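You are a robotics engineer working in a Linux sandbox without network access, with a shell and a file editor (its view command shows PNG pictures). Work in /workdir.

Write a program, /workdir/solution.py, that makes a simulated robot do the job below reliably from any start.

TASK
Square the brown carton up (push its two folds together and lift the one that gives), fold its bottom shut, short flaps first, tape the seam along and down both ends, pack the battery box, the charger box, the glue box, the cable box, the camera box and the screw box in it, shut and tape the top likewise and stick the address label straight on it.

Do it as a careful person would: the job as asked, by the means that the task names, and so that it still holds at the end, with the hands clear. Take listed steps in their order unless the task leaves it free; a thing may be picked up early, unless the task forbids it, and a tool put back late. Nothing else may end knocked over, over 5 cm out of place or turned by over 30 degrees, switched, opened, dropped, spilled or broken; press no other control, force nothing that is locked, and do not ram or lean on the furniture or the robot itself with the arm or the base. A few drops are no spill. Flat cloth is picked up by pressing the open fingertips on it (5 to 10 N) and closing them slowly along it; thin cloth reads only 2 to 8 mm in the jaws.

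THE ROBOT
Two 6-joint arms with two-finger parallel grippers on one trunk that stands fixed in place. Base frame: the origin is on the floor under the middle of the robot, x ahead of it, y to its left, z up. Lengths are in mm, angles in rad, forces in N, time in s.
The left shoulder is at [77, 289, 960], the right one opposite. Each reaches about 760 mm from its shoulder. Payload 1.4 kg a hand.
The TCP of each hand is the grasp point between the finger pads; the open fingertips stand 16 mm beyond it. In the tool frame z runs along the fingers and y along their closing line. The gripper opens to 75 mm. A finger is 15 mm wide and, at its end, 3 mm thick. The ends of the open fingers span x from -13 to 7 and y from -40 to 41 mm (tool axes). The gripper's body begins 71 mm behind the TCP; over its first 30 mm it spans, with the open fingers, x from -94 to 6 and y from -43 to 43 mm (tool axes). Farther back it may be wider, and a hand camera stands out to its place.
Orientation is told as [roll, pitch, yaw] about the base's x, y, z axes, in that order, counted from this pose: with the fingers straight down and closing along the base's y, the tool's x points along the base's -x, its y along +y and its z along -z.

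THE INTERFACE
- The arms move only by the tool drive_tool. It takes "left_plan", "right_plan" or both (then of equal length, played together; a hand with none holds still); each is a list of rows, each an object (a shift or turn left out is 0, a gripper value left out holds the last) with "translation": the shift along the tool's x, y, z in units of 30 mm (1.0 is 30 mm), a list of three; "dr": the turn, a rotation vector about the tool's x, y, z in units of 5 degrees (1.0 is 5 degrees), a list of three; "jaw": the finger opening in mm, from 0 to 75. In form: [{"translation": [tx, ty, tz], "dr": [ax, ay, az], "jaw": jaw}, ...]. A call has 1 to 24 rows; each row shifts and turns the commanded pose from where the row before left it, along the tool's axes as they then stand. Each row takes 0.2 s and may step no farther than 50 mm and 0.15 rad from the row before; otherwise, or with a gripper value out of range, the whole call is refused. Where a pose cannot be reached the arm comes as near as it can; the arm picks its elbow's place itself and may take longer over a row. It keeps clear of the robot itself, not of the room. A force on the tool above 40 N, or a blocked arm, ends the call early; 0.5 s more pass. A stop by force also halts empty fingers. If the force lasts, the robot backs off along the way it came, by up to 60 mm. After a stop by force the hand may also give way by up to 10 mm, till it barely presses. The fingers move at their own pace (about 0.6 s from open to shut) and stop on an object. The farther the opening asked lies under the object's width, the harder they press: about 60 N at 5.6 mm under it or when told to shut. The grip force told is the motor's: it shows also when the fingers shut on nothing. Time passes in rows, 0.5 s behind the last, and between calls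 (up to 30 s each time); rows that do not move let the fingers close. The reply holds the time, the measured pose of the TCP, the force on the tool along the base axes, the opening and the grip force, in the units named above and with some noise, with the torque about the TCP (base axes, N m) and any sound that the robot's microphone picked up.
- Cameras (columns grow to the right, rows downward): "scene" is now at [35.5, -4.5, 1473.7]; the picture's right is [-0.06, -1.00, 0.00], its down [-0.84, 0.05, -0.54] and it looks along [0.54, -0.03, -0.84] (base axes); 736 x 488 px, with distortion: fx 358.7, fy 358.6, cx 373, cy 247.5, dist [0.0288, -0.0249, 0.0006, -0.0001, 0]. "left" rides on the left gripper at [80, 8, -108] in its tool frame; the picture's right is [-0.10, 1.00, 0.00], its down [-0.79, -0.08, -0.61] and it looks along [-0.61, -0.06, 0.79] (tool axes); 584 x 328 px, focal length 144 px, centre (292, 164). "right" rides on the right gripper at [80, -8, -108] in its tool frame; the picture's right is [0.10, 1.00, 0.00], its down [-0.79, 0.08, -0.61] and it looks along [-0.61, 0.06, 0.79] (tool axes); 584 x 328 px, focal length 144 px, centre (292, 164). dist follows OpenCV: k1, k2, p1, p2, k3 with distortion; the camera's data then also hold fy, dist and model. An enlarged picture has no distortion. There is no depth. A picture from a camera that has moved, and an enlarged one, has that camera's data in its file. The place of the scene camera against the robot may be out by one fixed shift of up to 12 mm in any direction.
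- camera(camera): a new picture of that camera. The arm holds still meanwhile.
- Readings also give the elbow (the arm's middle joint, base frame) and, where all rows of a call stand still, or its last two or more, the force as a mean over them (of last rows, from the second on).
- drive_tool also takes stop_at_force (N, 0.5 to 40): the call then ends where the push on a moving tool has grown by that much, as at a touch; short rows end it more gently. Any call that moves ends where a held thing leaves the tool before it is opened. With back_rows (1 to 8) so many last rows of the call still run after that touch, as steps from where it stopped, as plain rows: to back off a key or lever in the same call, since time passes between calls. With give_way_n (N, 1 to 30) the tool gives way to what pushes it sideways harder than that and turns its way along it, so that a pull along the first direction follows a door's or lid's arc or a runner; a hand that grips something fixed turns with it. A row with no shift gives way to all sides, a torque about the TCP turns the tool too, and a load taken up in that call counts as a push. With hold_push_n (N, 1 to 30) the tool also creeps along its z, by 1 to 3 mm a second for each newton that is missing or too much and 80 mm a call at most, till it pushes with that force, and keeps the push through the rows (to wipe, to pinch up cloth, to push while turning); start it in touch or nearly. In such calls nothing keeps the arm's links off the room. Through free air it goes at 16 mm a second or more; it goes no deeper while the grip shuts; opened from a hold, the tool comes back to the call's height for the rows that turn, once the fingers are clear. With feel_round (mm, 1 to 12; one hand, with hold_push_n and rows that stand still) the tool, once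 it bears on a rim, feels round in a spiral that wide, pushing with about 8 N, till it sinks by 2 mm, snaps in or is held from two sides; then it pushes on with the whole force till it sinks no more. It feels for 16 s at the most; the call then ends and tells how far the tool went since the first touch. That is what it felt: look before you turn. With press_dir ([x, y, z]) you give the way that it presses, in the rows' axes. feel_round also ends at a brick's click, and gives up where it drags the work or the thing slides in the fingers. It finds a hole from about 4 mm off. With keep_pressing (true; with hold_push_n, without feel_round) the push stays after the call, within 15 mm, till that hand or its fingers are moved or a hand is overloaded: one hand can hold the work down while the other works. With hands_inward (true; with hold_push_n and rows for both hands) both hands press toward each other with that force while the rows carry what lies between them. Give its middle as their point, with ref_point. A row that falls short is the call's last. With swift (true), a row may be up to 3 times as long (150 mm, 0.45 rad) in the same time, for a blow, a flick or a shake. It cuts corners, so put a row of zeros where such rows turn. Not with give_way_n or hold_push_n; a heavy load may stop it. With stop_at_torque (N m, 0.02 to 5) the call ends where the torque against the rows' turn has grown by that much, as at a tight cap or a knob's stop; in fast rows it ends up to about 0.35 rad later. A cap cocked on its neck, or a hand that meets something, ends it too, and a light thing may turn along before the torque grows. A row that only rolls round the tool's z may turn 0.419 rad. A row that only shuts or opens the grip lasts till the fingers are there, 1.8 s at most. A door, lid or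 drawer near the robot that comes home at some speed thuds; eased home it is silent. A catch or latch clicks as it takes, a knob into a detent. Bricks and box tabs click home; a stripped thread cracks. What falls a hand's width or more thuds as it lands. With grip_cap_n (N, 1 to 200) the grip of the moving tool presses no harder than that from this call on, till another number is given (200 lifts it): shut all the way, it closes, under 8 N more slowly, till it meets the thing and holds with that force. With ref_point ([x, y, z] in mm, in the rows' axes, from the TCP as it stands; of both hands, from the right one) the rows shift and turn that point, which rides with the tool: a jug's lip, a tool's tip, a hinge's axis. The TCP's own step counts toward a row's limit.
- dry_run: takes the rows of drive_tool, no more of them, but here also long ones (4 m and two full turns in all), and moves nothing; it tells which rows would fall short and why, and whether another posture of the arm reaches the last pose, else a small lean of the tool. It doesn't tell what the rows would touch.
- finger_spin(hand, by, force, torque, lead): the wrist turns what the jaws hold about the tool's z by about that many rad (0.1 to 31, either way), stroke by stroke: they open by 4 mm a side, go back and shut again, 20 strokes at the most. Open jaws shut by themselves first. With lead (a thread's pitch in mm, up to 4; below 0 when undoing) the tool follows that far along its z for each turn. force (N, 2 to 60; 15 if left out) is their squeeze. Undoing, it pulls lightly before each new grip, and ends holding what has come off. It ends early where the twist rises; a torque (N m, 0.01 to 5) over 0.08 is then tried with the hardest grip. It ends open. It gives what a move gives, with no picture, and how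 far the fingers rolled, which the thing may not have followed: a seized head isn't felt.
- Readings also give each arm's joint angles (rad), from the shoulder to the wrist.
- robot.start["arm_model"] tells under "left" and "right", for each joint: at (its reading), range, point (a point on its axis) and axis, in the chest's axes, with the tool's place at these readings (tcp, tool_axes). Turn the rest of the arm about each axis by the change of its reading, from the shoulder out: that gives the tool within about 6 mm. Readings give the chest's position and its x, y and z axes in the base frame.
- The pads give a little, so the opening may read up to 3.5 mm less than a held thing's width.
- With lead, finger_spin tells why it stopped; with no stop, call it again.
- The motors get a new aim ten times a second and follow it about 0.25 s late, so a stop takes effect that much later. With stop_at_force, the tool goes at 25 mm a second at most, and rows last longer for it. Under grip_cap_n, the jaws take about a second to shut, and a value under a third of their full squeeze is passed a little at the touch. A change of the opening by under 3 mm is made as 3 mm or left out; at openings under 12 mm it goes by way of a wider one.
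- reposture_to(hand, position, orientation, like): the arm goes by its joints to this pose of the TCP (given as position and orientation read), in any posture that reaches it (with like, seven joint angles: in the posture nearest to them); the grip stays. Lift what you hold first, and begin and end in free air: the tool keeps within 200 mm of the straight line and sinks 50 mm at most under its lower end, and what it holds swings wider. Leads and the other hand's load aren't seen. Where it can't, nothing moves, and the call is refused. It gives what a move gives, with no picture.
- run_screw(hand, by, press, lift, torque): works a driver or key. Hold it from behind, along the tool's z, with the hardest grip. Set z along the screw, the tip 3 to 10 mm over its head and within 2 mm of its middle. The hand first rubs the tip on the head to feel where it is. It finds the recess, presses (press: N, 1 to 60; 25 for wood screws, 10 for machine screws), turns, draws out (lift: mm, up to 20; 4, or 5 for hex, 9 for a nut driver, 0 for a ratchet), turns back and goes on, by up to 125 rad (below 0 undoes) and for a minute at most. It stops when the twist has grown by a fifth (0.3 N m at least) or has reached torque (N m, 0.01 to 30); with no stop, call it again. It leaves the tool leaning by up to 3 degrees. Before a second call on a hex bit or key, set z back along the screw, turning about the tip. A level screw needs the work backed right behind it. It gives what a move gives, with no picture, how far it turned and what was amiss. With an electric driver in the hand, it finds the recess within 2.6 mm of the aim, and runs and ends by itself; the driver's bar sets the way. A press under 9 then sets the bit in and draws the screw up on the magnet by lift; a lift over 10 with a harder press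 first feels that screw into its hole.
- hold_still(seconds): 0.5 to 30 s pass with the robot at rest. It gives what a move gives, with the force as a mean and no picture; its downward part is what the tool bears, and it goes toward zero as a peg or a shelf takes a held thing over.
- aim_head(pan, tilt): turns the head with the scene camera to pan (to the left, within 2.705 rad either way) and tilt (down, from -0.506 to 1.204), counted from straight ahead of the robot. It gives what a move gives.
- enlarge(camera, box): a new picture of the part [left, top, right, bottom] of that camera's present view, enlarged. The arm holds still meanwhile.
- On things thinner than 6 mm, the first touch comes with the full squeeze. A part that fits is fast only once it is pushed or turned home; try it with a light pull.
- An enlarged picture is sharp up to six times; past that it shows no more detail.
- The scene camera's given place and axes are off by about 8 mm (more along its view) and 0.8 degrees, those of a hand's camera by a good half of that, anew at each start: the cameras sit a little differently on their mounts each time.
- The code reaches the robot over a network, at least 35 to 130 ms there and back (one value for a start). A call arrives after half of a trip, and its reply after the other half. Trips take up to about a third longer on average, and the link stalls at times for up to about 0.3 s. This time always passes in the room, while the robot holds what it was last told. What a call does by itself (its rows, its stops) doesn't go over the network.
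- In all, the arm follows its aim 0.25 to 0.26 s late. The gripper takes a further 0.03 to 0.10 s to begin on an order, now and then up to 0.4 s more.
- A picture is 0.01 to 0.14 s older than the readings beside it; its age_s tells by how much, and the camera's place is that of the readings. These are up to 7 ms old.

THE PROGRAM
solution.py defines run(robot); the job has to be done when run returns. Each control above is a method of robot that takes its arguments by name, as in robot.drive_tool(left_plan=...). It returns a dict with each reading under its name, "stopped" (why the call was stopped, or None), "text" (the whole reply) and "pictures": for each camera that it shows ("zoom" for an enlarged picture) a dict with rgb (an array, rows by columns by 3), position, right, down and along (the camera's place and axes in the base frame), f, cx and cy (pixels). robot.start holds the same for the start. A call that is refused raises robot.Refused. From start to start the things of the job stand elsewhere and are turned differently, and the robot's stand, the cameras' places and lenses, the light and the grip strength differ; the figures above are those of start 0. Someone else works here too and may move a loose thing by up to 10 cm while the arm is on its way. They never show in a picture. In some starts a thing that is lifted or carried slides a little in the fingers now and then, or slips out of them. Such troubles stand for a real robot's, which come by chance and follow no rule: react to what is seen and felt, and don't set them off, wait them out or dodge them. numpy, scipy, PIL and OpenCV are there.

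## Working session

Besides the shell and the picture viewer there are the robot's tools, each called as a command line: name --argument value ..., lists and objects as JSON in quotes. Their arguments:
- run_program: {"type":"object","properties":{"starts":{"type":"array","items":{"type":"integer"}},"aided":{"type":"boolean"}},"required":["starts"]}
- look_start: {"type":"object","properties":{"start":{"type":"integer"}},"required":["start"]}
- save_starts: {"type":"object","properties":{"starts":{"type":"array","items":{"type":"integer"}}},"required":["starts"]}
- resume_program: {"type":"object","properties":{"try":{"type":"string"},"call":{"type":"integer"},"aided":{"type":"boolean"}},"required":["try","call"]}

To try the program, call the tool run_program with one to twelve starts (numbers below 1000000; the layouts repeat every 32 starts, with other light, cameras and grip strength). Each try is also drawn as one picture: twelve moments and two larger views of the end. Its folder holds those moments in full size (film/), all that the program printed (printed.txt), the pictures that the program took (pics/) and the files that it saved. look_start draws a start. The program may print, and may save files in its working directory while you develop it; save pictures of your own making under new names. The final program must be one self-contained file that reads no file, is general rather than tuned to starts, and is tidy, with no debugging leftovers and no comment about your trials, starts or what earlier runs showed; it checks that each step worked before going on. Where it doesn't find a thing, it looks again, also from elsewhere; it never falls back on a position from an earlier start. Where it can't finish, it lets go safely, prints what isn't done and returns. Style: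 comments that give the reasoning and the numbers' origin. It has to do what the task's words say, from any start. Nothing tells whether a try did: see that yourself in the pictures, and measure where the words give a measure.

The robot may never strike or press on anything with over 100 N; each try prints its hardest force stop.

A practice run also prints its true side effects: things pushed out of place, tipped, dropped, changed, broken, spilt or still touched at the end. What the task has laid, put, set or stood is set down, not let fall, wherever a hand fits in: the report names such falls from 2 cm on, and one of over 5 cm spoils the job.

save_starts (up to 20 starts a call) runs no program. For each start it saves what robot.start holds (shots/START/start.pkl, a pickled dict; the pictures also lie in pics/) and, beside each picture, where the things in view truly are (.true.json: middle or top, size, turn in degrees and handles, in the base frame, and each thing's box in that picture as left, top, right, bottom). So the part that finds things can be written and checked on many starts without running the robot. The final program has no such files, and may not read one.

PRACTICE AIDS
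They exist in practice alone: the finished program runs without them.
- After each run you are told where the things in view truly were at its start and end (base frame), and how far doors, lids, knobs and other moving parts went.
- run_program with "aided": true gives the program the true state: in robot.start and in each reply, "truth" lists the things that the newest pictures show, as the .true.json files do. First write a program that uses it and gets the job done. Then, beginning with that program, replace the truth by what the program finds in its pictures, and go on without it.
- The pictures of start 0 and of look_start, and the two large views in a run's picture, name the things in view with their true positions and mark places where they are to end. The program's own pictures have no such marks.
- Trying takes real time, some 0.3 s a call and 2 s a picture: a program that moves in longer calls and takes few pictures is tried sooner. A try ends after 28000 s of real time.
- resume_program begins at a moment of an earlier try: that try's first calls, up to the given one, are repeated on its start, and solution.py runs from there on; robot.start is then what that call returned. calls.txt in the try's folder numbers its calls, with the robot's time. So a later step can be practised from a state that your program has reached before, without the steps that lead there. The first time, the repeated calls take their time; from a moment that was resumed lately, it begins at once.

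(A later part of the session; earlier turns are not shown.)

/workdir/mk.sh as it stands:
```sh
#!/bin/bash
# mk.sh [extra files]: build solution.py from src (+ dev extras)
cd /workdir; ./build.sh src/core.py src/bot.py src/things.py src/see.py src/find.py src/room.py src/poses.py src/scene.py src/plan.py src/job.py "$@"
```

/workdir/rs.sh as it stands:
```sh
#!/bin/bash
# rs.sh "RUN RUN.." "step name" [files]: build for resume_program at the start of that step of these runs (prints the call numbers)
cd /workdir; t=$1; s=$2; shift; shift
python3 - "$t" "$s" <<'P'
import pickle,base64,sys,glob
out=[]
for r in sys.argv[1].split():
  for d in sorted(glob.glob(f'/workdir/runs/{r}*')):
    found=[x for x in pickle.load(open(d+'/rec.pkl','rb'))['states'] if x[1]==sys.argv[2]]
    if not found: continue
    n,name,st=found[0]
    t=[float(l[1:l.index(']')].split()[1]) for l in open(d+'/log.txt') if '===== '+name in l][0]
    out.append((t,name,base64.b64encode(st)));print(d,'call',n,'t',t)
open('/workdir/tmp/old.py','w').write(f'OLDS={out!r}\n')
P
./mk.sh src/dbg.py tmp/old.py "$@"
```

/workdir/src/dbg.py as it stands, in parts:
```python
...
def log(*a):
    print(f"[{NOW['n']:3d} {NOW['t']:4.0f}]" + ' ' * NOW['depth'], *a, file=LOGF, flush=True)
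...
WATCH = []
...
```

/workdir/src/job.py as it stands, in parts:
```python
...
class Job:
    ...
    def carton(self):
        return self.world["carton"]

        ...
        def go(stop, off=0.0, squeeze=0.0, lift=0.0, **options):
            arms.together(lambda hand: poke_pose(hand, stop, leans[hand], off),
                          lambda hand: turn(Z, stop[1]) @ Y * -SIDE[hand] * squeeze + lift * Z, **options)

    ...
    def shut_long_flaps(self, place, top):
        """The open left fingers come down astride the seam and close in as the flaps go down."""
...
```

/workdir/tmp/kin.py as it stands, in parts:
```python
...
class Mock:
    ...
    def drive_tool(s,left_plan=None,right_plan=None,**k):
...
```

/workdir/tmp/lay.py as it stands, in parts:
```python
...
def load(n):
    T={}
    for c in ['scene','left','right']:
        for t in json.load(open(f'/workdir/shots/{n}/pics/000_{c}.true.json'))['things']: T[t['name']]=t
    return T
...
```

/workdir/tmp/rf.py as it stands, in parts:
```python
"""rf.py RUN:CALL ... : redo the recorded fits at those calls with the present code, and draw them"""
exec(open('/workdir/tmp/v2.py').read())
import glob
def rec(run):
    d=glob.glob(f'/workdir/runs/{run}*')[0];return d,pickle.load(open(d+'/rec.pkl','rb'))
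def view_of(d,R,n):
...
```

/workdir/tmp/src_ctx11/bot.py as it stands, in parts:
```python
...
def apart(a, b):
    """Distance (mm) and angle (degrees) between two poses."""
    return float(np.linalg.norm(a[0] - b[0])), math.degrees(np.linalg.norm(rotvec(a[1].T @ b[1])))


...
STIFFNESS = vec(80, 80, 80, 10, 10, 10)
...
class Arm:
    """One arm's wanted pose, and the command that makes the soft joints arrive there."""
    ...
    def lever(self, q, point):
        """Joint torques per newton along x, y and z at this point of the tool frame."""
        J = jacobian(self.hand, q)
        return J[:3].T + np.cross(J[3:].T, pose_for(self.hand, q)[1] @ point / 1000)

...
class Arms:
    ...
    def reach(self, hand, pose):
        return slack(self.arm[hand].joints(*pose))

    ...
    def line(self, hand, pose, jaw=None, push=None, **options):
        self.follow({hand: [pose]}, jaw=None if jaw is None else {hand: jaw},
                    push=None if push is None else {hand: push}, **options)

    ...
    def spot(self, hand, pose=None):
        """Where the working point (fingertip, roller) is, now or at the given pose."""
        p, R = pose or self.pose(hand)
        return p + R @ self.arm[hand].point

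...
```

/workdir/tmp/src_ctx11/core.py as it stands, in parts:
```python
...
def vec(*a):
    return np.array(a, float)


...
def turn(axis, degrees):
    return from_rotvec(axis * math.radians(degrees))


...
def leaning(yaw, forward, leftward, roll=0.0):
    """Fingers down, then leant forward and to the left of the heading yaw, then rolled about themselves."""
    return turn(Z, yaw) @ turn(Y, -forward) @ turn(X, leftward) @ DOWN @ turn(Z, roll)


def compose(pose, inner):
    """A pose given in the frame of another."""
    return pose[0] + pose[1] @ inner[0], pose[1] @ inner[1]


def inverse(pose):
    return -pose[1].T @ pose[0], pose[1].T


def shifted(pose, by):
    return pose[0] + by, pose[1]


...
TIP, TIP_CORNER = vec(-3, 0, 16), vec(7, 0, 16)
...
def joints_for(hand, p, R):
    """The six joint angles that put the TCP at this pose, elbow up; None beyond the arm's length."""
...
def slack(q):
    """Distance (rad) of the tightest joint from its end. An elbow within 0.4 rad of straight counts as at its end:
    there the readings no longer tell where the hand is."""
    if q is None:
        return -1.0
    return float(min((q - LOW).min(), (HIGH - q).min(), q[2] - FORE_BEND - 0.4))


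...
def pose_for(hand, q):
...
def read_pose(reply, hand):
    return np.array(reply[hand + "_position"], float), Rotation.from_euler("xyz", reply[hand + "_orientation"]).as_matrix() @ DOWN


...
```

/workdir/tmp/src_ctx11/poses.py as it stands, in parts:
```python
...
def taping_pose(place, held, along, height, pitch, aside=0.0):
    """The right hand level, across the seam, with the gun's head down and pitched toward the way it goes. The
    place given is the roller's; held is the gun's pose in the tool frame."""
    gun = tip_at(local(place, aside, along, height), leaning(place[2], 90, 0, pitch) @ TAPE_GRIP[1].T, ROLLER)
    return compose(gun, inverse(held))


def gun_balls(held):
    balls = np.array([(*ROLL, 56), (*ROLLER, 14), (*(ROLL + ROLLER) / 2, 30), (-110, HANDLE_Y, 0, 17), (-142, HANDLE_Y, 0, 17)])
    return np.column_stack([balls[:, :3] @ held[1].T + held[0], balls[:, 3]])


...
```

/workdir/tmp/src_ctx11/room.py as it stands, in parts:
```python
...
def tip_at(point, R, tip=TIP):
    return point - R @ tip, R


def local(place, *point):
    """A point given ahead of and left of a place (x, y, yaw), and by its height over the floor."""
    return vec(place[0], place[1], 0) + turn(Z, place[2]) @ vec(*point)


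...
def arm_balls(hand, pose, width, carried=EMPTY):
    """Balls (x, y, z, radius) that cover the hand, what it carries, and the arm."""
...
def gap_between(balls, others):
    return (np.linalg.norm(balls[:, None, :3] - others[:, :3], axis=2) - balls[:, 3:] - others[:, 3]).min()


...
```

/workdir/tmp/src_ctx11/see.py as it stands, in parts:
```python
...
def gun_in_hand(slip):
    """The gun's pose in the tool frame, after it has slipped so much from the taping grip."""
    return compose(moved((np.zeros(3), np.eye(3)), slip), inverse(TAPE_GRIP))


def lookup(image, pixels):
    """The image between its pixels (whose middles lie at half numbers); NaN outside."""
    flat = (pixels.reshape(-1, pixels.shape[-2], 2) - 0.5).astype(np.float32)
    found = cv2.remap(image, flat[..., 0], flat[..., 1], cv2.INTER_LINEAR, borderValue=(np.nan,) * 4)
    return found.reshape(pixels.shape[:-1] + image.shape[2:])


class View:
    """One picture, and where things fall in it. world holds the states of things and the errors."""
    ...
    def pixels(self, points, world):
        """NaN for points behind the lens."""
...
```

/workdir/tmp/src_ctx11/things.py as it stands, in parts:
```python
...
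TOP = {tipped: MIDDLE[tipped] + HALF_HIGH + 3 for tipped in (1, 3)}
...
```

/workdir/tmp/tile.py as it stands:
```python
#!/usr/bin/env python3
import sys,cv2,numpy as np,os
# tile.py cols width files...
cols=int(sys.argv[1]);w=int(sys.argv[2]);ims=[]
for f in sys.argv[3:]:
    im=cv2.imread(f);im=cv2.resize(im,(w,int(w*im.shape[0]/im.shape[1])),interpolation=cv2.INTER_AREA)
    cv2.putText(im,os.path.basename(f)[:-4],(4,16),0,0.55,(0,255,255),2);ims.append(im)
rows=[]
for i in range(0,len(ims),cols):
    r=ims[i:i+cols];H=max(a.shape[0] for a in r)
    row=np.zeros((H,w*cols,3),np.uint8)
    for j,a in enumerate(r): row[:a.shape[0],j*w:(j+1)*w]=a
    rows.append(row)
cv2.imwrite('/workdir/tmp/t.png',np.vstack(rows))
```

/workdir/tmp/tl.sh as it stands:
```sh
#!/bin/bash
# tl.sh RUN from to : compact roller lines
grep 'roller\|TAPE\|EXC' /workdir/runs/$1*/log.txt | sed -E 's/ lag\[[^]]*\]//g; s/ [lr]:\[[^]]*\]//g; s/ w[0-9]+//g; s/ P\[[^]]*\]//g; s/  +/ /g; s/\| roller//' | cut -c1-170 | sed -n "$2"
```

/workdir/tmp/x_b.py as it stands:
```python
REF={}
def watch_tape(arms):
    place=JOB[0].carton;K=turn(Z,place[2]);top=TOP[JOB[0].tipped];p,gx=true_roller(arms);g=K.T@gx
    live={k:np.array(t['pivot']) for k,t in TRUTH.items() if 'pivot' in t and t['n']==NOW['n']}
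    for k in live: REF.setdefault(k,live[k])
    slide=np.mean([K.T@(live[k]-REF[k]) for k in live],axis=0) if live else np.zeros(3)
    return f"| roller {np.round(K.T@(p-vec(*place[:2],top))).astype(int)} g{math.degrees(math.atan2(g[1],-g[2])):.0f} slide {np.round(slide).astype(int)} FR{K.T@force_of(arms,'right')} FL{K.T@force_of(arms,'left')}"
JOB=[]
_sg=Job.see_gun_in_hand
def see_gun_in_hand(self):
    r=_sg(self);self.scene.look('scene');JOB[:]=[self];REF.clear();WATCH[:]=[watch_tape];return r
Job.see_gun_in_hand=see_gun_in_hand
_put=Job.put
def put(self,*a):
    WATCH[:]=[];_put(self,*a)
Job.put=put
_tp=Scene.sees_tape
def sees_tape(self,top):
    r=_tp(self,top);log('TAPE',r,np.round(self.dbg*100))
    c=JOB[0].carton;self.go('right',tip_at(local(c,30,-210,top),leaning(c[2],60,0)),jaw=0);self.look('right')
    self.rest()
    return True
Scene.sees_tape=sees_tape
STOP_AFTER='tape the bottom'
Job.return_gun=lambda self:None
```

```bash
cd /workdir && tmp/tl.sh 075 '1,14p;28,40p'; ls runs/075_start26/pics/*.png | tail -3; python3 tmp/tile.py 2 800 $(ls runs/075_start26/pics/*.png | tail -2)
```

```text
[ 52 489] m2  [ -8 -149 -52] g26 slide [0 0 0] FR[-0.3 0.1 -0.3] FL[ 0. -4.2 -12.3]
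[ 53 490] m4 rip  [ -11 -124 -51] g26 slide [ 0 15 0] FR[0.1 3.3 1. ] FL[ 0. -4.1 -12.2]
[ 54 492] m6  [ -8 -123 -17] g28 slide [ 0 15 0] FR[-0.5 3.2 1.2] FL[ 0. -4.1 -12.2]
[ 55 493] m3  [ -1 -123 -7] g25 slide [ 0 15 0] FR[ 0.6 2.4 -0.3] FL[ 0. -4.1 -12.2]
[ 56 494] m1  [ -1 -121 -3] g26 slide [ 0 15 0] FR[-1.2 2. 0.7] FL[ 0. -4.1 -12.2]
[ 57 494] m1  [ -3 -114 7] g27 slide [ 0 15 0] FR[-1.9 1. 0.9] FL[ 0. -4.1 -12.2]
[ 58 495] m1  [ -5 -111 10] g27 slide [ 0 15 0] FR[-1.4 1. 1. ] FL[ 0. -3.9 -12.1]
[ 59 496] m1  [ -6 -101 14] g29 slide [ 0 15 0] FR[-1.7 -0.1 2.2] FL[ 0. -3.9 -12.1]
[ 60 497] m4 snap, rip  [ -2 -94 12] g26 slide [ 0 15 0] FR[ 0.3 -0.1 -4.2] FL[ 0. -3.9 -12.1]
[ 61 500] m8 rip  [ -2 -48 12] g22 slide [ 0 15 0] FR[-0.4 0.1 -5.3] FL[ 0. -3.9 -12.1]
[ 62 502] m7 rip, rip  [-3 -6 10] g21 slide [ 0 15 0] FR[ 0.4 0.7 -6.2] FL[ 0. -3.9 -12.1]
[ 63 503] m4  [-2 -4 12] g22 slide [ 0 15 0] FR[ 0.3 0.7 -6.3] FL[0.1 1.7 1.5]
[ 64 506] m14  [-3 -3 12] g22 slide [ 0 15 0] FR[ 0.5 0.7 -6.3] FL[ 0.2 -1.7 0.4]
[ 65 508] m6  [-4 -4 11] g22 slide [-1 15 0] FR[ 0.3 0.6 -6.2] FL[ -1.1 -3.1 -12.6]
[ 79 536] m10 snap  [ -3 194 49] g-25 slide [-2 15 0] FR[-2.4 0.2 1.7] FL[ -1. -2.8 -13.2]
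[ 80 537] m5  [ -3 194 49] g-25 slide [-1 17 0] FR[-2.3 0.2 1.5] FL[1.1 1.4 1.5]
[ 81 542] m22  [ -3 194 50] g-25 slide [-1 19 0] FR[-2.1 0.1 1.4] FL[-0.7 0.5 -0.1]
[ 95 574] TAPE True [17. 16. 17. 16. 15. 14. 14. 13. 12. 14. 14.]
runs/075_start26/pics/356_zoom.png
runs/075_start26/pics/357_zoom.png
runs/075_start26/pics/359_right.png
```

View /workdir/tmp/t.png

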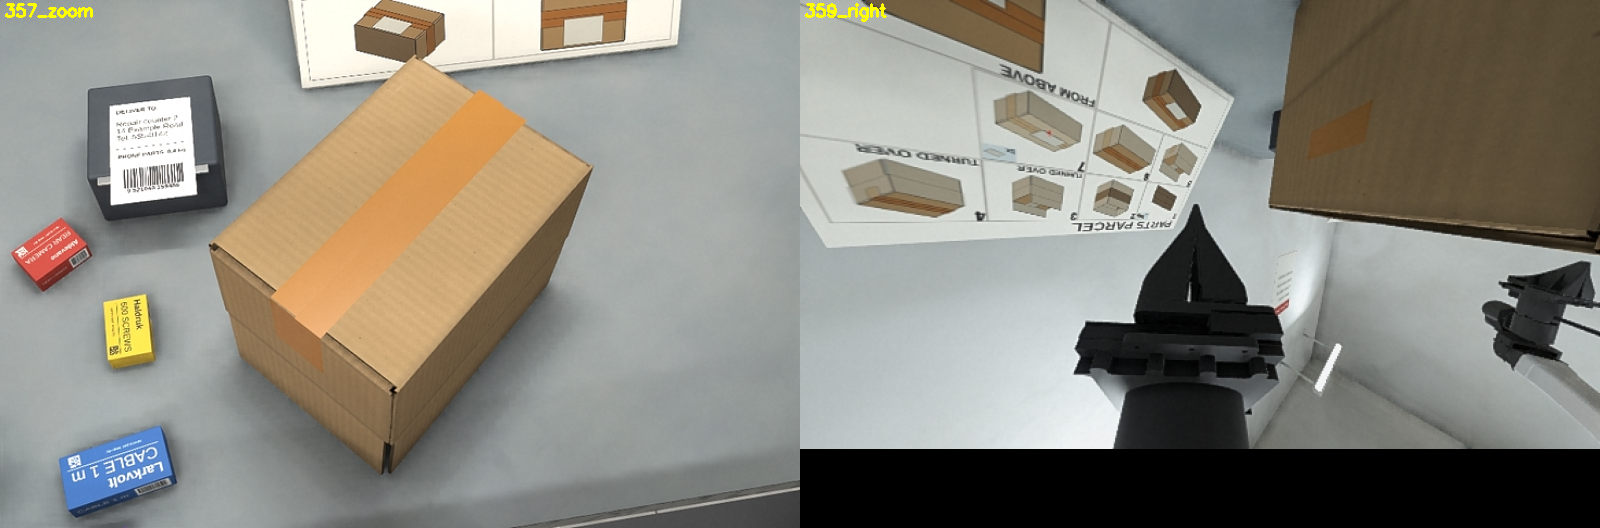

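```bash
cd /workdir && cat tmp/rf.py; cat > tmp/fw.py <<'E'
# fw.py RUN : rectified far wall from the last right pictures
import sys,glob,pickle,json
exec(open('tmp/v2.py').read())
from PIL import Image
out=[]
for run in sys.argv[1:]:
    d=glob.glob(f'runs/{run}*')[0];R=pickle.load(open(d+'/rec.pkl','rb'))
    ns=sorted(R['views']);files=sorted(glob.glob(d+'/pics/*.png'))
    rights=[n for n in ns if R['views'][n]['name']=='right'];rf=[f for f in files if f.endswith('_right.png')][-len(rights):]
    for n,f in zip(rights,rf):
        fits=[x for x in R['fits'] if x[0]<=n and x[3]==['carton']]
        if not fits or any(n in x[2] for x in R['fits']): continue
        w=fits[-1][-1];v=View.__new__(View);vars(v).update(R['views'][n]);im=np.array(Image.open(f).convert('RGB')).astype(np.float32)
        top=TOP[round(w['carton'][12])]
        pts=np.array([[local(w['carton'],a,-123.6,top+h) for a in np.arange(-100,100,.5)] for h in np.arange(20,-110,-.5)])
        r=np.nan_to_num(lookup(im,v.pixels(pts,w)));r=np.clip(r*170/np.median(r[...,0]),0,255).astype(np.uint8).copy()
        for h in range(0,101,10): cv2.line(r,(0,40+2*h),(20 if h%50 else 40,40+2*h),(255,255,255),1)
        cv2.putText(r,f'{run}:{n}',(50,250),0,.6,(255,255,0),1);out.append(r)
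while len(out)%4: out.append(out[0]*0)
Image.fromarray(np.vstack([np.hstack(out[i:i+4]) for i in range(0,len(out),4)])).save('tmp/t.png')
E
python3 tmp/fw.py 075
```

```text
"""rf.py RUN:CALL ... : redo the recorded fits at those calls with the present code, and draw them"""
exec(open('/workdir/tmp/v2.py').read())
import glob
def rec(run):
    d=glob.glob(f'/workdir/runs/{run}*')[0];return d,pickle.load(open(d+'/rec.pkl','rb'))
def view_of(d,R,n):
    v=View.__new__(View);vars(v).update(R['views'][n]);f=sorted((x for x in glob.glob(f'{d}/pics/*.png') if '/000_' not in x),key=lambda x:int(x.split('/')[-1].split('_')[0]))[list(R['views']).index(n)]
    v.rgb=cv2.imread(f)[:,:,::-1].astype(np.float32);v.balance(R['grey'][v.name]);return v
def drawfit(v,names,w,s=1):
    im=cv2.resize(v.rgb[:,:,::-1].astype(np.uint8),None,fx=s,fy=s,interpolation=cv2.INTER_CUBIC)
    for n in names:
        if n=='fingers' and v.name=='scene': continue
        sh=v.shape(n,w)
        for p in v.outline(sh,w)[1]:
            if np.isfinite(p).all() and abs(p).max()<5000: cv2.circle(im,(int(p[0]*s),int(p[1]*s)),1,(255,0,255),-1)
        for p in v.edges(sh,w,4)[2]: cv2.circle(im,(int(p[0]*s),int(p[1]*s)),1,(0,255,0),-1)
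    return im
def tile(ims,cols=2,W=760):
    ims=[cv2.resize(im,(W,int(im.shape[0]*W/im.shape[1])),interpolation=cv2.INTER_AREA) for im in ims];ims+=[ims[0]*0]*(-len(ims)%cols);rows=[]
    for i in range(0,len(ims),cols):
        H=max(im.shape[0] for im in ims[i:i+cols]);rows.append(np.hstack([np.pad(im,((0,H-im.shape[0]),(0,0),(0,0))) for im in ims[i:i+cols]]))
    cv2.imwrite('/workdir/tmp/t.png',np.vstack(rows))
if __name__=='__main__':
    ims=[]
    for a in sys.argv[1:]:
        run,n=a.split(':');d,R=rec(run)
        _,w,vs,names,free,plays,share,after=[f for f in R['fits'] if f[0]==int(n)][0]
        V=[view_of(d,R,k) for k in vs];sh=fit(w,V,names,free,plays);print(a,names,'%.2f was %.2f'%(sh,share),[w[k] for k in free])
        ims+=[drawfit(v,names,w,2) for v in V]
    tile(ims,2 if len(ims)<5 else 3,760 if len(ims)<5 else 560)
```

View /workdir/tmp/t.png

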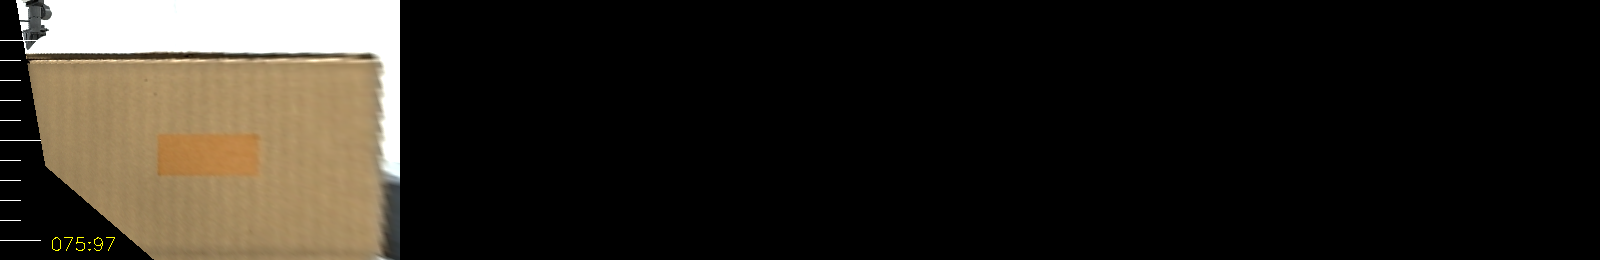

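```bash
cd /workdir
cat > tmp/x_c.py <<'E'
def w2(arms):
    K=turn(Z,JOB[0].carton[2]);r=arms.reply
    return f"L{np.round(K.T@(arms.spot('left')-vec(*JOB[0].carton[:2],TOP[1]))).astype(int)} rdL{K.T@vec(*r['left_contact_force'])} rdR{K.T@vec(*r['right_contact_force'])}"
def lay_tape(self):
    arms, scene, place, top = self.arms, self.scene, self.carton[:3], TOP[self.tipped]
    K, held = turn(Z, place[2]), inverse(self.held["right"][1])
    def roll(along, height, pitch, push=(0, 0), step=7):
        arms.line("right", taping_pose(place, held, along, height, pitch, 0), push=K @ vec(0, *push), step=step, swing=4)
        return (K.T @ (arms.spot("right") - vec(*place[:2], 0)))[1]
    scene.go("right", taping_pose(place, held, -190, top - 20, 25))
    self.shut_long_flaps(place, top)
    roll(-160, top - 55, 25, step=15)
    held = self.see_gun_in_hand();WATCH.append(w2)
    roll(-150, top - 55, 25)
    for f in (1,2,3,4,5): roll(-135, top-55, 25, (f,0))
    a=roll(-135, top-55, 25, (0,0))
    for n in (14,20):
        R=read_pose(arms.reply,'left')[1]
        r=self.robot.drive_tool(left_plan=[{}]*12,hold_push_n=n,press_dir=(R.T@-Z).tolist(),keep_pressing=True);arms.reply=r
        log('EXC press',r['text'][:900].replace('\n',' | '));log(watch_tape(arms),w2(arms))
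        for f in (3,4,5,6,7): b=roll(a, top-55, 25, (f,0))
        a=roll(b, top-55, 25, (0,0))
    raise SystemError
Job.lay_tape=lay_tape
E
./rs.sh "072" "tape the bottom" tmp/x_b.py tmp/x_c.py >/dev/null
```

```text
(no output)
```

resume_program --try "runs/072_start26" --call 218 --aided true

```text
start 26: the program ran to its end; ended at 525 s after 74 calls; force stops 0; side effects: order gun is still touched; picture: runs/076_start26/film.png
truly, at the start (base frame, mm): brown carton middle [390.0, -155.0, 742.0], turned -90.0 degrees; battery box middle [256.0, 39.0, 749.0], turned 30.0 degrees; brown carton inside top [345.0, -155.0, 828.0], turned -90.0 degrees; charger box middle [313.0, 295.0, 757.0], turned 63.0 degrees; glue box middle [221.0, 191.0, 753.0], turned -89.0 degrees; cable box middle [287.0, 148.0, 752.0], turned 101.0 degrees; camera box middle [505.0, 207.0, 751.0], turned 126.0 degrees; screw box middle [414.0, 137.0, 750.0], turned -177.0 degrees; address label middle [565.0, 100.0, 815.0], turned -90.0 degrees; brown carton left bottom flap middle [300.0, -120.0, 749.0], turned to 0.0 degrees (shut 90.0, open 0.0); brown carton front bottom flap middle [296.0, -155.0, 742.0], turned to 0.0 degrees (shut 90.0, open 0.0); brown carton left wall middle [390.0, -120.0, 749.0], turned to 2.0 degrees (shut 90.0, open 0.0); brown carton left top flap middle [480.0, -120.0, 749.0], turned to 0.0 degrees (shut 90.0, open 0.0); brown carton front top flap middle [484.0, -155.0, 742.0], turned to 0.0 degrees (shut 90.0, open 0.0); brown carton back bottom flap middle [296.0, -325.0, 752.0], turned to 0.0 degrees (shut 90.0, open 0.0); brown carton back wall middle [390.0, -325.0, 752.0], turned to 178.0 degrees (shut 90.0, open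 0.0)
truly, at the end (base frame, mm): brown carton middle [311.0, -154.0, 876.0], turned -47.0 degrees; battery box middle [247.0, 371.0, 749.0], turned -89.0 degrees; charger box middle [313.0, 295.0, 757.0], turned 63.0 degrees; glue box middle [221.0, 191.0, 753.0], turned -89.0 degrees; cable box middle [287.0, 148.0, 752.0], turned 101.0 degrees; camera box middle [505.0, 207.0, 751.0], turned 126.0 degrees; screw box middle [414.0, 137.0, 750.0], turned -177.0 degrees; address label middle [565.0, 100.0, 815.0], turned -90.0 degrees; red tape gun middle [108.0, -525.0, 994.0], turned 120.0 degrees
truly, parts that move: brown carton left bottom flap turns from 90 (shut) to 0 (open) degrees: 0 at the start, 0 to 94.4 on the way, 94.2 at the end; brown carton front bottom flap turns from 90 (shut) to 0 (open) degrees: 0 at the start, 0 to 90.3 on the way, 53.2 at the end; brown carton left wall turns from 90 (shut) to 0 (open) degrees: 2 at the start, 2 to 90.1 on the way, 87.7 at the end; brown carton left top flap turns from 90 (shut) to 0 (open) degrees: 0 at the start, 0 to 0 on the way, 0 at the end; brown carton front top flap turns from 90 (shut) to 0 (open) degrees: 0 at the start, 0 to 0.5 on the way, 0.5 at the end; brown carton back bottom flap turns from 90 (shut) to 0 (open) degrees: 0 at the start, 0 to 90.3 on the way, 53.3 at the end; brown carton back wall turns from 90 (shut) to 0 (open) degrees: 178 at the start, 89.9 to 178 on the way, 92.3 at the end; brown carton right wall turns from 90 (shut) to 0 (open) degrees: 90.1 at the start, 87.7 to 90.1 on the way, 87.7 at the end
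Traceback (most recent call last):
  File "solution.py", line 2236, in attempt
    try: ok = _attempt(self, name, step)
              ~~~~~~~~^^^^^^^^^^^^^^^^^^
  File "solution.py", line 2135, in attempt
    step()
    ~~~~^^
  File "solution.py", line 2222, in g
    try: return f(self, *a, **k)
                ~^^^^^^^^^^^^^^^
  File "solution.py", line 1981, in tape
    self.lay_tape()
    ~~~~~~~~~~~~~^^
  File "solution.py", line 2311, in lay_tape
    raise SystemError
SystemError

Not done: tape the bottom; stand it upright; pack the battery box; pack the charger box; pack the glue box; pack the cable box; pack the camera box; pack the screw box; fold the top flaps; tape the top; stick the label on
```

```bash
cd /workdir && grep 'roller\|EXC' runs/076*/log.txt | sed -E 's/ lag\[[^]]*\]//g; s/ [lr]:\[[^]]*\]//g; s/ w[0-9]+//g; s/  +/ /g; s/\| roller//' | cut -c1-700 | head -30
```

```text
[ 50 488] m2 P[0 0 0]  [ -2 -148 -56] g26 slide [0 0 0] FR[ 0.2 -0. -0.2] FL[ -0. -3.4 -12.3] L[-1 40 -7] rdL[-0.3 -0.3 10.3] rdR[-0.2 0.3 -6.9]
[ 51 489] m3 P[-1 1 0]  [ 0 -141 -51] g25 slide [0 0 0] FR[0.4 1.3 0.2] FL[ -0. -3.4 -12.3] L[-1 40 -7] rdL[-0.2 0.1 10.9] rdR[ 1.1 -5.5 -4.3]
[ 52 490] m1 P[-1 1 0]  [ -1 -141 -52] g24 slide [0 0 0] FR[-0. 2.2 0.4] FL[ -0. -3.4 -12.3] L[-1 40 -7] rdL[-0.2 0.5 10.6] rdR[ 1.8 -5.6 -3.8]
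[ 53 490] m1 P[-2 2 0]  [ -1 -141 -52] g24 slide [0 0 0] FR[-0.4 3. 0.8] FL[ -0. -3.4 -12.3] L[-1 40 -7] rdL[ 0.4 0.7 10.8] rdR[ 1. -6.8 -4.5]
[ 54 491] m1 P[-3 3 0] rip  [ 1 -140 -53] g25 slide [0 0 0] FR[-0.4 4. 0.5] FL[ -0. -3.3 -12.3] L[-1 40 -6] rdL[ 0.2 -0.4 10.8] rdR[ 0.4 -7.7 -3. ]
[ 55 492] m1 P[-3 4 0]  [ 0 -125 -50] g27 slide [ 0 13 0] FR[-1.3 3.8 0.3] FL[ -0. -3.3 -12.3] L[-1 40 -6] rdL[ 0.2 -0.2 10.4] rdR[ 3.5 -7.2 -3.9]
[ 56 493] m2 P[0 0 0]  [ 3 -134 -54] g25 slide [ 0 13 0] FR[-1.2 -0.2 1. ] FL[ -0. -3.3 -12.3] L[-1 40 -6] rdL[-0.9 0.2 10.9] rdR[-0.5 -1.7 -2.8]
[ 57 496] EXC press t: 496.2 | left_position: [388.4, -96.2, 959.8] | left_orientation: [-0.136, -1.164, -0.71] | left_contact_force: [-0.4, -0.3, 1.6] | left_mean force: [0.41, -0.45, 11.84] | left_moment: [-0.11, -0.08, 0.03] | left_width: 42.1 | left_grip_force: 0.9 | left_joint angles: [0.88, 0.265, 0.0, 2.042, -0.333, 1.59, 0.066] | left_elbow: [117.1, 231.2, 1215.1] | right_position: [561.3, -298.3, 1038.7] | right_orientation: [1.407, -1.173, -0.705] | right_contact_force: [0.5, 0.0, -3.8] | right_mean force: [1.3, -0.64, -4.29] | right_moment: [-0.07, -0.07, 0.03] | right_width: 21.8 | right_grip_force: 54.8 | right_joint angles: [-0.295, 0.333, 0.0, 1.934, -0.578, 0.565, 0.291] | ri
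[ 57 496]  [ -5 -125 -62] g27 slide [ 0 13 0] FR[-0.2 -0.9 3.3] FL[ 0.7 14.8 -7.5] L[-2 13 19] rdL[-0.5 0. 1.6] rdR[ 0.4 -0.3 -3.8]
[ 58 497] m1 P[-2 2 0]  [ -6 -124 -64] g27 slide [ 0 16 0] FR[-0.7 1.4 3.7] FL[ 0.6 14.6 -7.4] L[-2 13 18] rdL[-0.7 0.5 2.5] rdR[ 1.2 -6.4 -3.4]
[ 59 498] m1 P[-3 3 0]  [ -6 -120 -63] g28 slide [ 0 21 0] FR[-0.9 2.1 3. ] FL[ 0.6 14.5 -7.4] L[-2 14 18] rdL[-0.5 0.5 2. ] rdR[ 0. -3. -2.3]
[ 60 498] m1 P[-3 4 0]  [ -13 -101 -60] g32 slide [ 0 40 0] FR[-0.7 1.6 2.8] FL[ 0.6 14.2 -7.3] L[-2 14 17] rdL[-0.3 0.7 3.4] rdR[ 0.7 -2.7 -2.9]
[ 61 499] m1 P[-4 4 0]  [-13 -98 -58] g33 slide [-1 40 0] FR[-0.7 2.6 2.9] FL[ 0.6 14.1 -7.3] L[-2 15 16] rdL[0. 1.8 2.1] rdR[ 0.4 -5.3 -3.5]
[ 62 500] m1 P[-5 5 0]  [-14 -99 -59] g33 slide [-1 40 0] FR[-0.7 3.6 2.9] FL[ 0.6 14.1 -7.3] L[-2 15 16] rdL[0.4 0.3 1.2] rdR[-0.5 -5.6 -3.9]
[ 63 502] m6 P[0 0 0]  [ -4 -100 -74] g26 slide [-1 40 0] FR[-0.3 0. 3.1] FL[ 0.6 13.8 -7.4] L[-2 15 16] rdL[ 0.1 -0.1 1.3] rdR[ 1.4 -4.9 -4.5]
[ 64 505] EXC press t: 504.9 | left_position: [389.7, -96.3, 934.4] | left_orientation: [-0.157, -1.217, -0.688] | left_contact_force: [-5.0, 5.3, 12.8] | left_mean force: [-2.64, 3.17, 10.29] | left_still pressing with: 20 | left_moment: [0.71, 0.64, 0.03] | left_width: 42.1 | left_grip_force: 0.0 | left_joint angles: [0.878, 0.323, 0.0, 2.135, -0.538, 1.592, 0.066] | left_elbow: [126.0, 220.2, 1210.0] | right_position: [543.1, -278.8, 1030.4] | right_orientation: [1.386, -1.192, -0.722] | right_contact_force: [1.6, -1.5, -3.5] | right_mean force: [3.9, -2.28, -4.45] | right_moment: [-0.29, -0.16, 0.02] | right_width: 21.8 | right_grip_force: 54.9 | right_joint angles: [-0.25, 0.248, 0.0, 2
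[ 64 505]  [ -4 -105 -75] g25 slide [ 0 35 0] FR[-0.5 0.3 3.7] FL[ 0.9 30.9 -5.2] L[-1 11 -6] rdL[-0.2 7.3 12.8] rdR[ 0.2 -2.2 -3.5]
[ 65 507] m2 P[-2 2 0]  [ -4 -106 -74] g25 slide [ 0 34 0] FR[-1.4 2.9 4.1] FL[ 1.1 27.8 -9.2] L[-3 10 -6] rdL[ 1. 13.5 18.3] rdR[-1.3 -2.4 -3.7]
[ 66 508] m1 P[-3 3 0]  [ -4 -106 -74] g25 slide [-1 33 0] FR[-1.5 3.9 4. ] FL[ 0.8 27.2 -10.1] L[-2 9 -6] rdL[ 0.6 12.1 19.2] rdR[-1.8 -2.4 -4.8]
[ 67 508] m1 P[-3 4 0]  [ -4 -107 -74] g25 slide [-1 33 0] FR[-1.4 4.9 3.8] FL[ 0.8 27.2 -10.1] L[-2 9 -6] rdL[-0.3 11.7 18.1] rdR[ 0.5 -6.8 -2.7]
[ 68 509] m1 P[-4 4 0]  [ -5 -106 -72] g25 slide [-1 33 0] FR[-1.4 5.6 4.2] FL[ 0.8 27.2 -10.1] L[-2 9 -6] rdL[ 0.1 12.1 18.8] rdR[-1.7 -4.8 -5.5]
[ 69 510] m1 P[-5 5 0] LEAD54/0.19  [ -6 -106 -72] g25 slide [-1 33 0] FR[-1.3 6.5 4.2] FL[ 0.8 27.2 -10.1] L[-2 9 -6] rdL[-0. 12.6 17.4] rdR[-1.1 -5. -5.1]
[ 70 511] m3 P[0 0 0]  [ -3 -113 -75] g23 slide [-1 28 0] FR[-1.1 0.6 3.6] FL[ 0.9 27.8 -11.3] L[-2 6 -6] rdL[-0.4 8.7 16.1] rdR[-2.4 -0.3 -4.5]
[ 70 511] EXC tape SystemError()
[ 71 517] m24 P[0 0 0]  [ -4 -105 -72] g25 slide [-8 35 0] FR[-1. 0. 2.9] FL[-18.9 40.5 82.2] L[ 302 530 -146] rdL[-1.5 -1.2 0.8] rdR[-1.1 0.7 -4.3]
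[ 72 518] m5 P[0 0 0]  [ -4 -105 -72] g25 slide [-8 35 0] FR[-0.9 -0. 2.9] FL[ -2.9 49.2 112.8] L[ 242 608 -151] rdL[-1.4 -0.8 1.5] rdR[-0.6 0. -3.4]
[ 73 524] m24 P[0 0 0] snap  [-363 -58 -23] g72 slide [-7 30 0] FR[ 0. -3.4 4.1] FL[ -2.9 49.2 112.8] L[ 242 608 -151] rdL[-1.7 -0.8 0.7] rdR[-0.1 -0.2 -6.2]
[ 74 525] m6 P[0 0 0]  [-417 17 46] g84 slide [0 0 0] FR[ 2.9 12.2 -13.5] FL[ -2.8 49.3 112.9] L[ 242 607 -152] rdL[-1.5 -1.5 1.1] rdR[ 0.2 -3.8 -6.4]
```

```bash
cd /workdir
grep -B2 'blocked' runs/073*/log.txt | cut -c1-220 | head -4
cat > tmp/t1.py <<'E'
exec(open('tmp/v2.py').read())
np.set_printoptions(precision=2, suppress=True, linewidth=200)
held=gun_in_hand(np.zeros(6))
for place in (vec(430,-105,44),vec(450,-135,47),vec(400,-75,41)):
 K=turn(Z,place[2])
 for top in TOP.values():
  for lean in (15,22,30,38,55):
   for al in (45,65):
    pose=tip_at(local(place,0,al,top+1),leaning(place[2],0,-lean,90),TIP_CORNER);q=joints_for('left',*pose)
    if q is None: print(place,top,lean,al,'no');continue
    a=Arm.__new__(Arm);a.hand='left';a.load=(0,np.zeros(3));a.point=TIP_CORNER
    b=a.lever(q,TIP_CORNER)@(K@vec(0,-1,-14))/STIFFNESS
    L=arm_balls('left',pose,42);Lc=arm_balls('left',pose_for('left',q+b),42);g=[]
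    for along in (-60,-30,-5):
        r=taping_pose(place,held,along,top+12,20);g+=[gap_between(L,arm_balls('right',r,22)),gap_between(Lc,arm_balls('right',r,22)),gap_between(L,gun_balls(compose(r,held)))]
    hi=reach('left',*shifted(pose,75*Z))
    print(place,top,lean,al,'slack %.2f %.2f cmd %.2f'%(slack(q),hi,slack(q+b)),'lead %.0f %.2f'%(apart(pose,pose_for('left',q+b))[0],abs(b).max()),np.round(g).astype(int))
E
python3 tmp/t1.py
```

```text
[251  819]   m6 r:[ 471 -189  915] lag[ 9 -8 -3] P[-3  3  0] w22 l:[386 -87 924] lag[-8  7  0] P[  4  -5 -13] w42 LEAD87/0.16  rip | roller [  -4 -102  -13] g27 slide [ 0 34  0] FR[-1.8  3.1  0.7] FL[  0.2  -3.  -11.3]
[254  822]   m3 r:[ 465 -192  902] lag[0 0 0] P[0 0 0] w22 l:[388 -92 930] lag[1 1 1] P[0 0 0] w42  | roller [-10 -98 -24] g27 slide [-1 39  0] FR[ 0.3  0.9 -1.6] FL[ 0.1 -0.7 -0.1]
[254  822]   EXC lay_tape Failed('a move was cut short (stopped in row 3 (left hand): the arm was blocked (hand on something outside); the commanded pose is now the measured one)')
[254  822]  EXC tape Failed('a move was cut short (stopped in row 3 (left hand): the arm was blocked (hand on something outside); the commanded pose is now the measured one)')
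[ 430. -105.   44.] 930.0 15 45 slack -1.60 -1.00 cmd -1.60 lead 51 0.08 [119 121  70  96  98  41  79  82  17]
[ 430. -105.   44.] 930.0 15 65 slack 0.05 -1.60 cmd 0.10 lead 49 0.08 [107 101  86  78  73  61  53  50  36]
[ 430. -105.   44.] 930.0 22 45 slack 0.23 -1.00 cmd 0.28 lead 60 0.08 [111 109  77  84  81  48  60  58  26]
[ 430. -105.   44.] 930.0 22 65 slack 0.42 -0.20 cmd 0.47 lead 57 0.08 [130 129  97 102 100  67  79  76  44]
[ 430. -105.   44.] 930.0 30 45 slack 0.58 0.16 cmd 0.64 lead 73 0.09 [139 141  79 111 113  50  88  89  27]
[ 430. -105.   44.] 930.0 30 65 slack 0.72 0.36 cmd 0.69 lead 70 0.09 [158 161  98 130 132  69 106 108  45]
[ 430. -105.   44.] 930.0 38 45 slack 0.85 0.54 cmd 0.86 lead 88 0.14 [159 169  80 133 144  51 112 121  28]
[ 430. -105.   44.] 930.0 38 65 slack 0.96 0.67 cmd 0.89 lead 85 0.14 [177 188 100 150 162  70 128 140  47]
[ 430. -105.   44.] 930.0 55 45 slack 1.12 1.07 cmd 1.05 lead 119 0.23 [184 225  84 157 197  55 135 175  32]
[ 430. -105.   44.] 930.0 55 65 slack 1.03 1.16 cmd 0.96 lead 116 0.23 [203 244 104 175 216  74 153 194  50]
[ 430. -105.   44.] 846.5 15 45 slack 0.25 -1.60 cmd 0.29 lead 55 0.08 [87 92 70 58 65 41 34 43 17]
[ 430. -105.   44.] 846.5 15 65 slack 0.45 0.11 cmd 0.49 lead 52 0.08 [107 111  86  78  82  61  53  59  36]
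[ 430. -105.   44.] 846.5 22 45 slack 0.56 0.28 cmd 0.61 lead 64 0.08 [111 119  77  84  90  48  60  67  26]
[ 430. -105.   44.] 846.5 22 65 slack 0.71 0.46 cmd 0.75 lead 61 0.08 [130 138  97 102 109  67  79  85  44]
[ 430. -105.   44.] 846.5 30 45 slack 0.83 0.61 cmd 0.88 lead 77 0.09 [139 151  79 111 122  50  88  98  27]
[ 430. -105.   44.] 846.5 30 65 slack 0.95 0.75 cmd 0.99 lead 74 0.09 [158 170  98 130 141  69 106 117  45]
[ 430. -105.   44.] 846.5 38 45 slack 1.06 0.87 cmd 1.11 lead 91 0.14 [159 179  80 133 154  51 112 130  28]
[ 430. -105.   44.] 846.5 38 65 slack 1.16 0.98 cmd 1.20 lead 88 0.14 [177 197 100 150 171  70 128 149  47]
[ 430. -105.   44.] 846.5 55 45 slack 0.97 1.10 cmd 0.91 lead 120 0.23 [184 234  84 157 207  55 135 184  32]
[ 430. -105.   44.] 846.5 55 65 slack 0.88 1.01 cmd 0.82 lead 117 0.23 [203 253 104 175 225  74 153 203  50]
[ 450. -135.   47.] 930.0 15 45 no
[ 450. -135.   47.] 930.0 15 65 no
[ 450. -135.   47.] 930.0 22 45 no
[ 450. -135.   47.] 930.0 22 65 slack 0.01 -1.00 cmd 0.06 lead 62 0.09 [129 127  97 101  99  67  78  76  44]
[ 450. -135.   47.] 930.0 30 45 slack 0.27 -1.00 cmd 0.33 lead 78 0.09 [138 137  79 110 112  50  87  89  27]
[ 450. -135.   47.] 930.0 30 65 slack 0.45 -0.07 cmd 0.51 lead 75 0.09 [158 156  98 129 131  69 105 108  45]
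[ 450. -135.   47.] 930.0 38 45 slack 0.61 0.24 cmd 0.68 lead 93 0.14 [159 165  80 133 140  51 112 120  28]
[ 450. -135.   47.] 930.0 38 65 slack 0.75 0.42 cmd 0.81 lead 90 0.14 [177 184 100 150 158  70 128 137  47]
[ 450. -135.   47.] 930.0 55 45 slack 1.11 0.89 cmd 1.18 lead 124 0.23 [184 222  84 157 195  55 135 173  32]
[ 450. -135.   47.] 930.0 55 65 slack 1.20 0.99 cmd 1.13 lead 121 0.23 [203 241 104 175 214  74 153 191  50]
[ 450. -135.   47.] 846.5 15 45 no
[ 450. -135.   47.] 846.5 15 65 slack 0.02 -1.00 cmd 0.07 lead 57 0.09 [106 111  86  77  83  61  53  60  36]
[ 450. -135.   47.] 846.5 22 45 slack 0.21 -1.00 cmd 0.26 lead 69 0.09 [110 119  77  82  91  48  60  68  26]
[ 450. -135.   47.] 846.5 22 65 slack 0.42 0.08 cmd 0.47 lead 66 0.09 [129 138  97 101 110  67  78  86  44]
[ 450. -135.   47.] 846.5 30 45 slack 0.57 0.31 cmd 0.63 lead 82 0.09 [138 148  79 110 123  50  87  99  27]
[ 450. -135.   47.] 846.5 30 65 slack 0.72 0.49 cmd 0.77 lead 79 0.09 [158 166  98 129 141  69 105 118  45]
[ 450. -135.   47.] 846.5 38 45 slack 0.84 0.64 cmd 0.90 lead 97 0.14 [159 176  80 133 150  51 112 130  28]
[ 450. -135.   47.] 846.5 38 65 slack 0.96 0.77 cmd 1.02 lead 93 0.14 [177 194 100 150 168  70 128 147  47]
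[ 450. -135.   47.] 846.5 55 45 slack 1.15 1.13 cmd 1.09 lead 125 0.23 [184 232  84 157 205  55 135 183  32]
[ 450. -135.   47.] 846.5 55 65 slack 1.05 1.18 cmd 0.99 lead 122 0.23 [203 251 104 175 224  74 153 201  50]
[400. -75.  41.] 930.0 15 45 slack 0.32 -1.60 cmd 0.34 lead 47 0.08 [88 83 70 58 55 41 34 34 17]
[400. -75.  41.] 930.0 15 65 slack 0.40 -0.03 cmd 0.40 lead 44 0.07 [107 102  86  78  74  61  54  51  36]
[400. -75.  41.] 930.0 22 45 slack 0.57 0.17 cmd 0.53 lead 55 0.08 [113 110  77  84  81  48  60  58  26]
[400. -75.  41.] 930.0 22 65 slack 0.62 0.29 cmd 0.58 lead 52 0.07 [131 130  97 103 100  67  80  76  44]
[400. -75.  41.] 930.0 30 45 slack 0.82 0.51 cmd 0.73 lead 68 0.09 [140 142  79 112 113  50  89  89  27]
[400. -75.  41.] 930.0 30 65 slack 0.85 0.55 cmd 0.76 lead 65 0.09 [159 162  98 131 132  69 108 108  45]
[400. -75.  41.] 930.0 38 45 slack 1.06 0.77 cmd 0.92 lead 83 0.14 [159 173  80 133 145  51 112 121  28]
[400. -75.  41.] 930.0 38 65 slack 1.08 0.79 cmd 0.94 lead 80 0.14 [177 192 100 150 165  70 128 140  47]
[400. -75.  41.] 930.0 55 45 slack 0.94 1.17 cmd 0.87 lead 114 0.23 [184 227  84 157 200  55 135 178  32]
[400. -75.  41.] 930.0 55 65 slack 0.86 1.09 cmd 0.79 lead 111 0.23 [203 246 104 175 218  74 153 196  50]
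[400. -75.  41.] 846.5 15 45 slack 0.63 0.36 cmd 0.66 lead 48 0.08 [88 92 70 58 64 41 34 41 17]
[400. -75.  41.] 846.5 15 65 slack 0.72 0.44 cmd 0.72 lead 45 0.07 [107 111  86  78  82  61  54  58  36]
[400. -75.  41.] 846.5 22 45 slack 0.85 0.61 cmd 0.84 lead 57 0.08 [113 119  77  84  90  48  60  66  26]
[400. -75.  41.] 846.5 22 65 slack 0.92 0.65 cmd 0.88 lead 55 0.07 [131 138  97 103 109  67  80  84  44]
[400. -75.  41.] 846.5 30 45 slack 1.08 0.85 cmd 1.03 lead 71 0.09 [140 151  79 112 122  50  89  97  27]
[400. -75.  41.] 846.5 30 65 slack 1.16 0.88 cmd 1.07 lead 68 0.09 [159 170  98 131 141  69 108 116  45]
[400. -75.  41.] 846.5 38 45 slack 1.14 1.09 cmd 1.08 lead 85 0.14 [159 182  80 133 154  51 112 129  28]
[400. -75.  41.] 846.5 38 65 slack 1.04 1.11 cmd 0.99 lead 83 0.14 [177 201 100 150 173  70 128 148  47]
[400. -75.  41.] 846.5 55 45 slack 0.78 0.92 cmd 0.72 lead 113 0.23 [184 236  84 157 208  55 135 186  32]
[400. -75.  41.] 846.5 55 65 slack 0.69 0.84 cmd 0.63 lead 110 0.23 [203 254 104 175 227  74 153 204  50]
```

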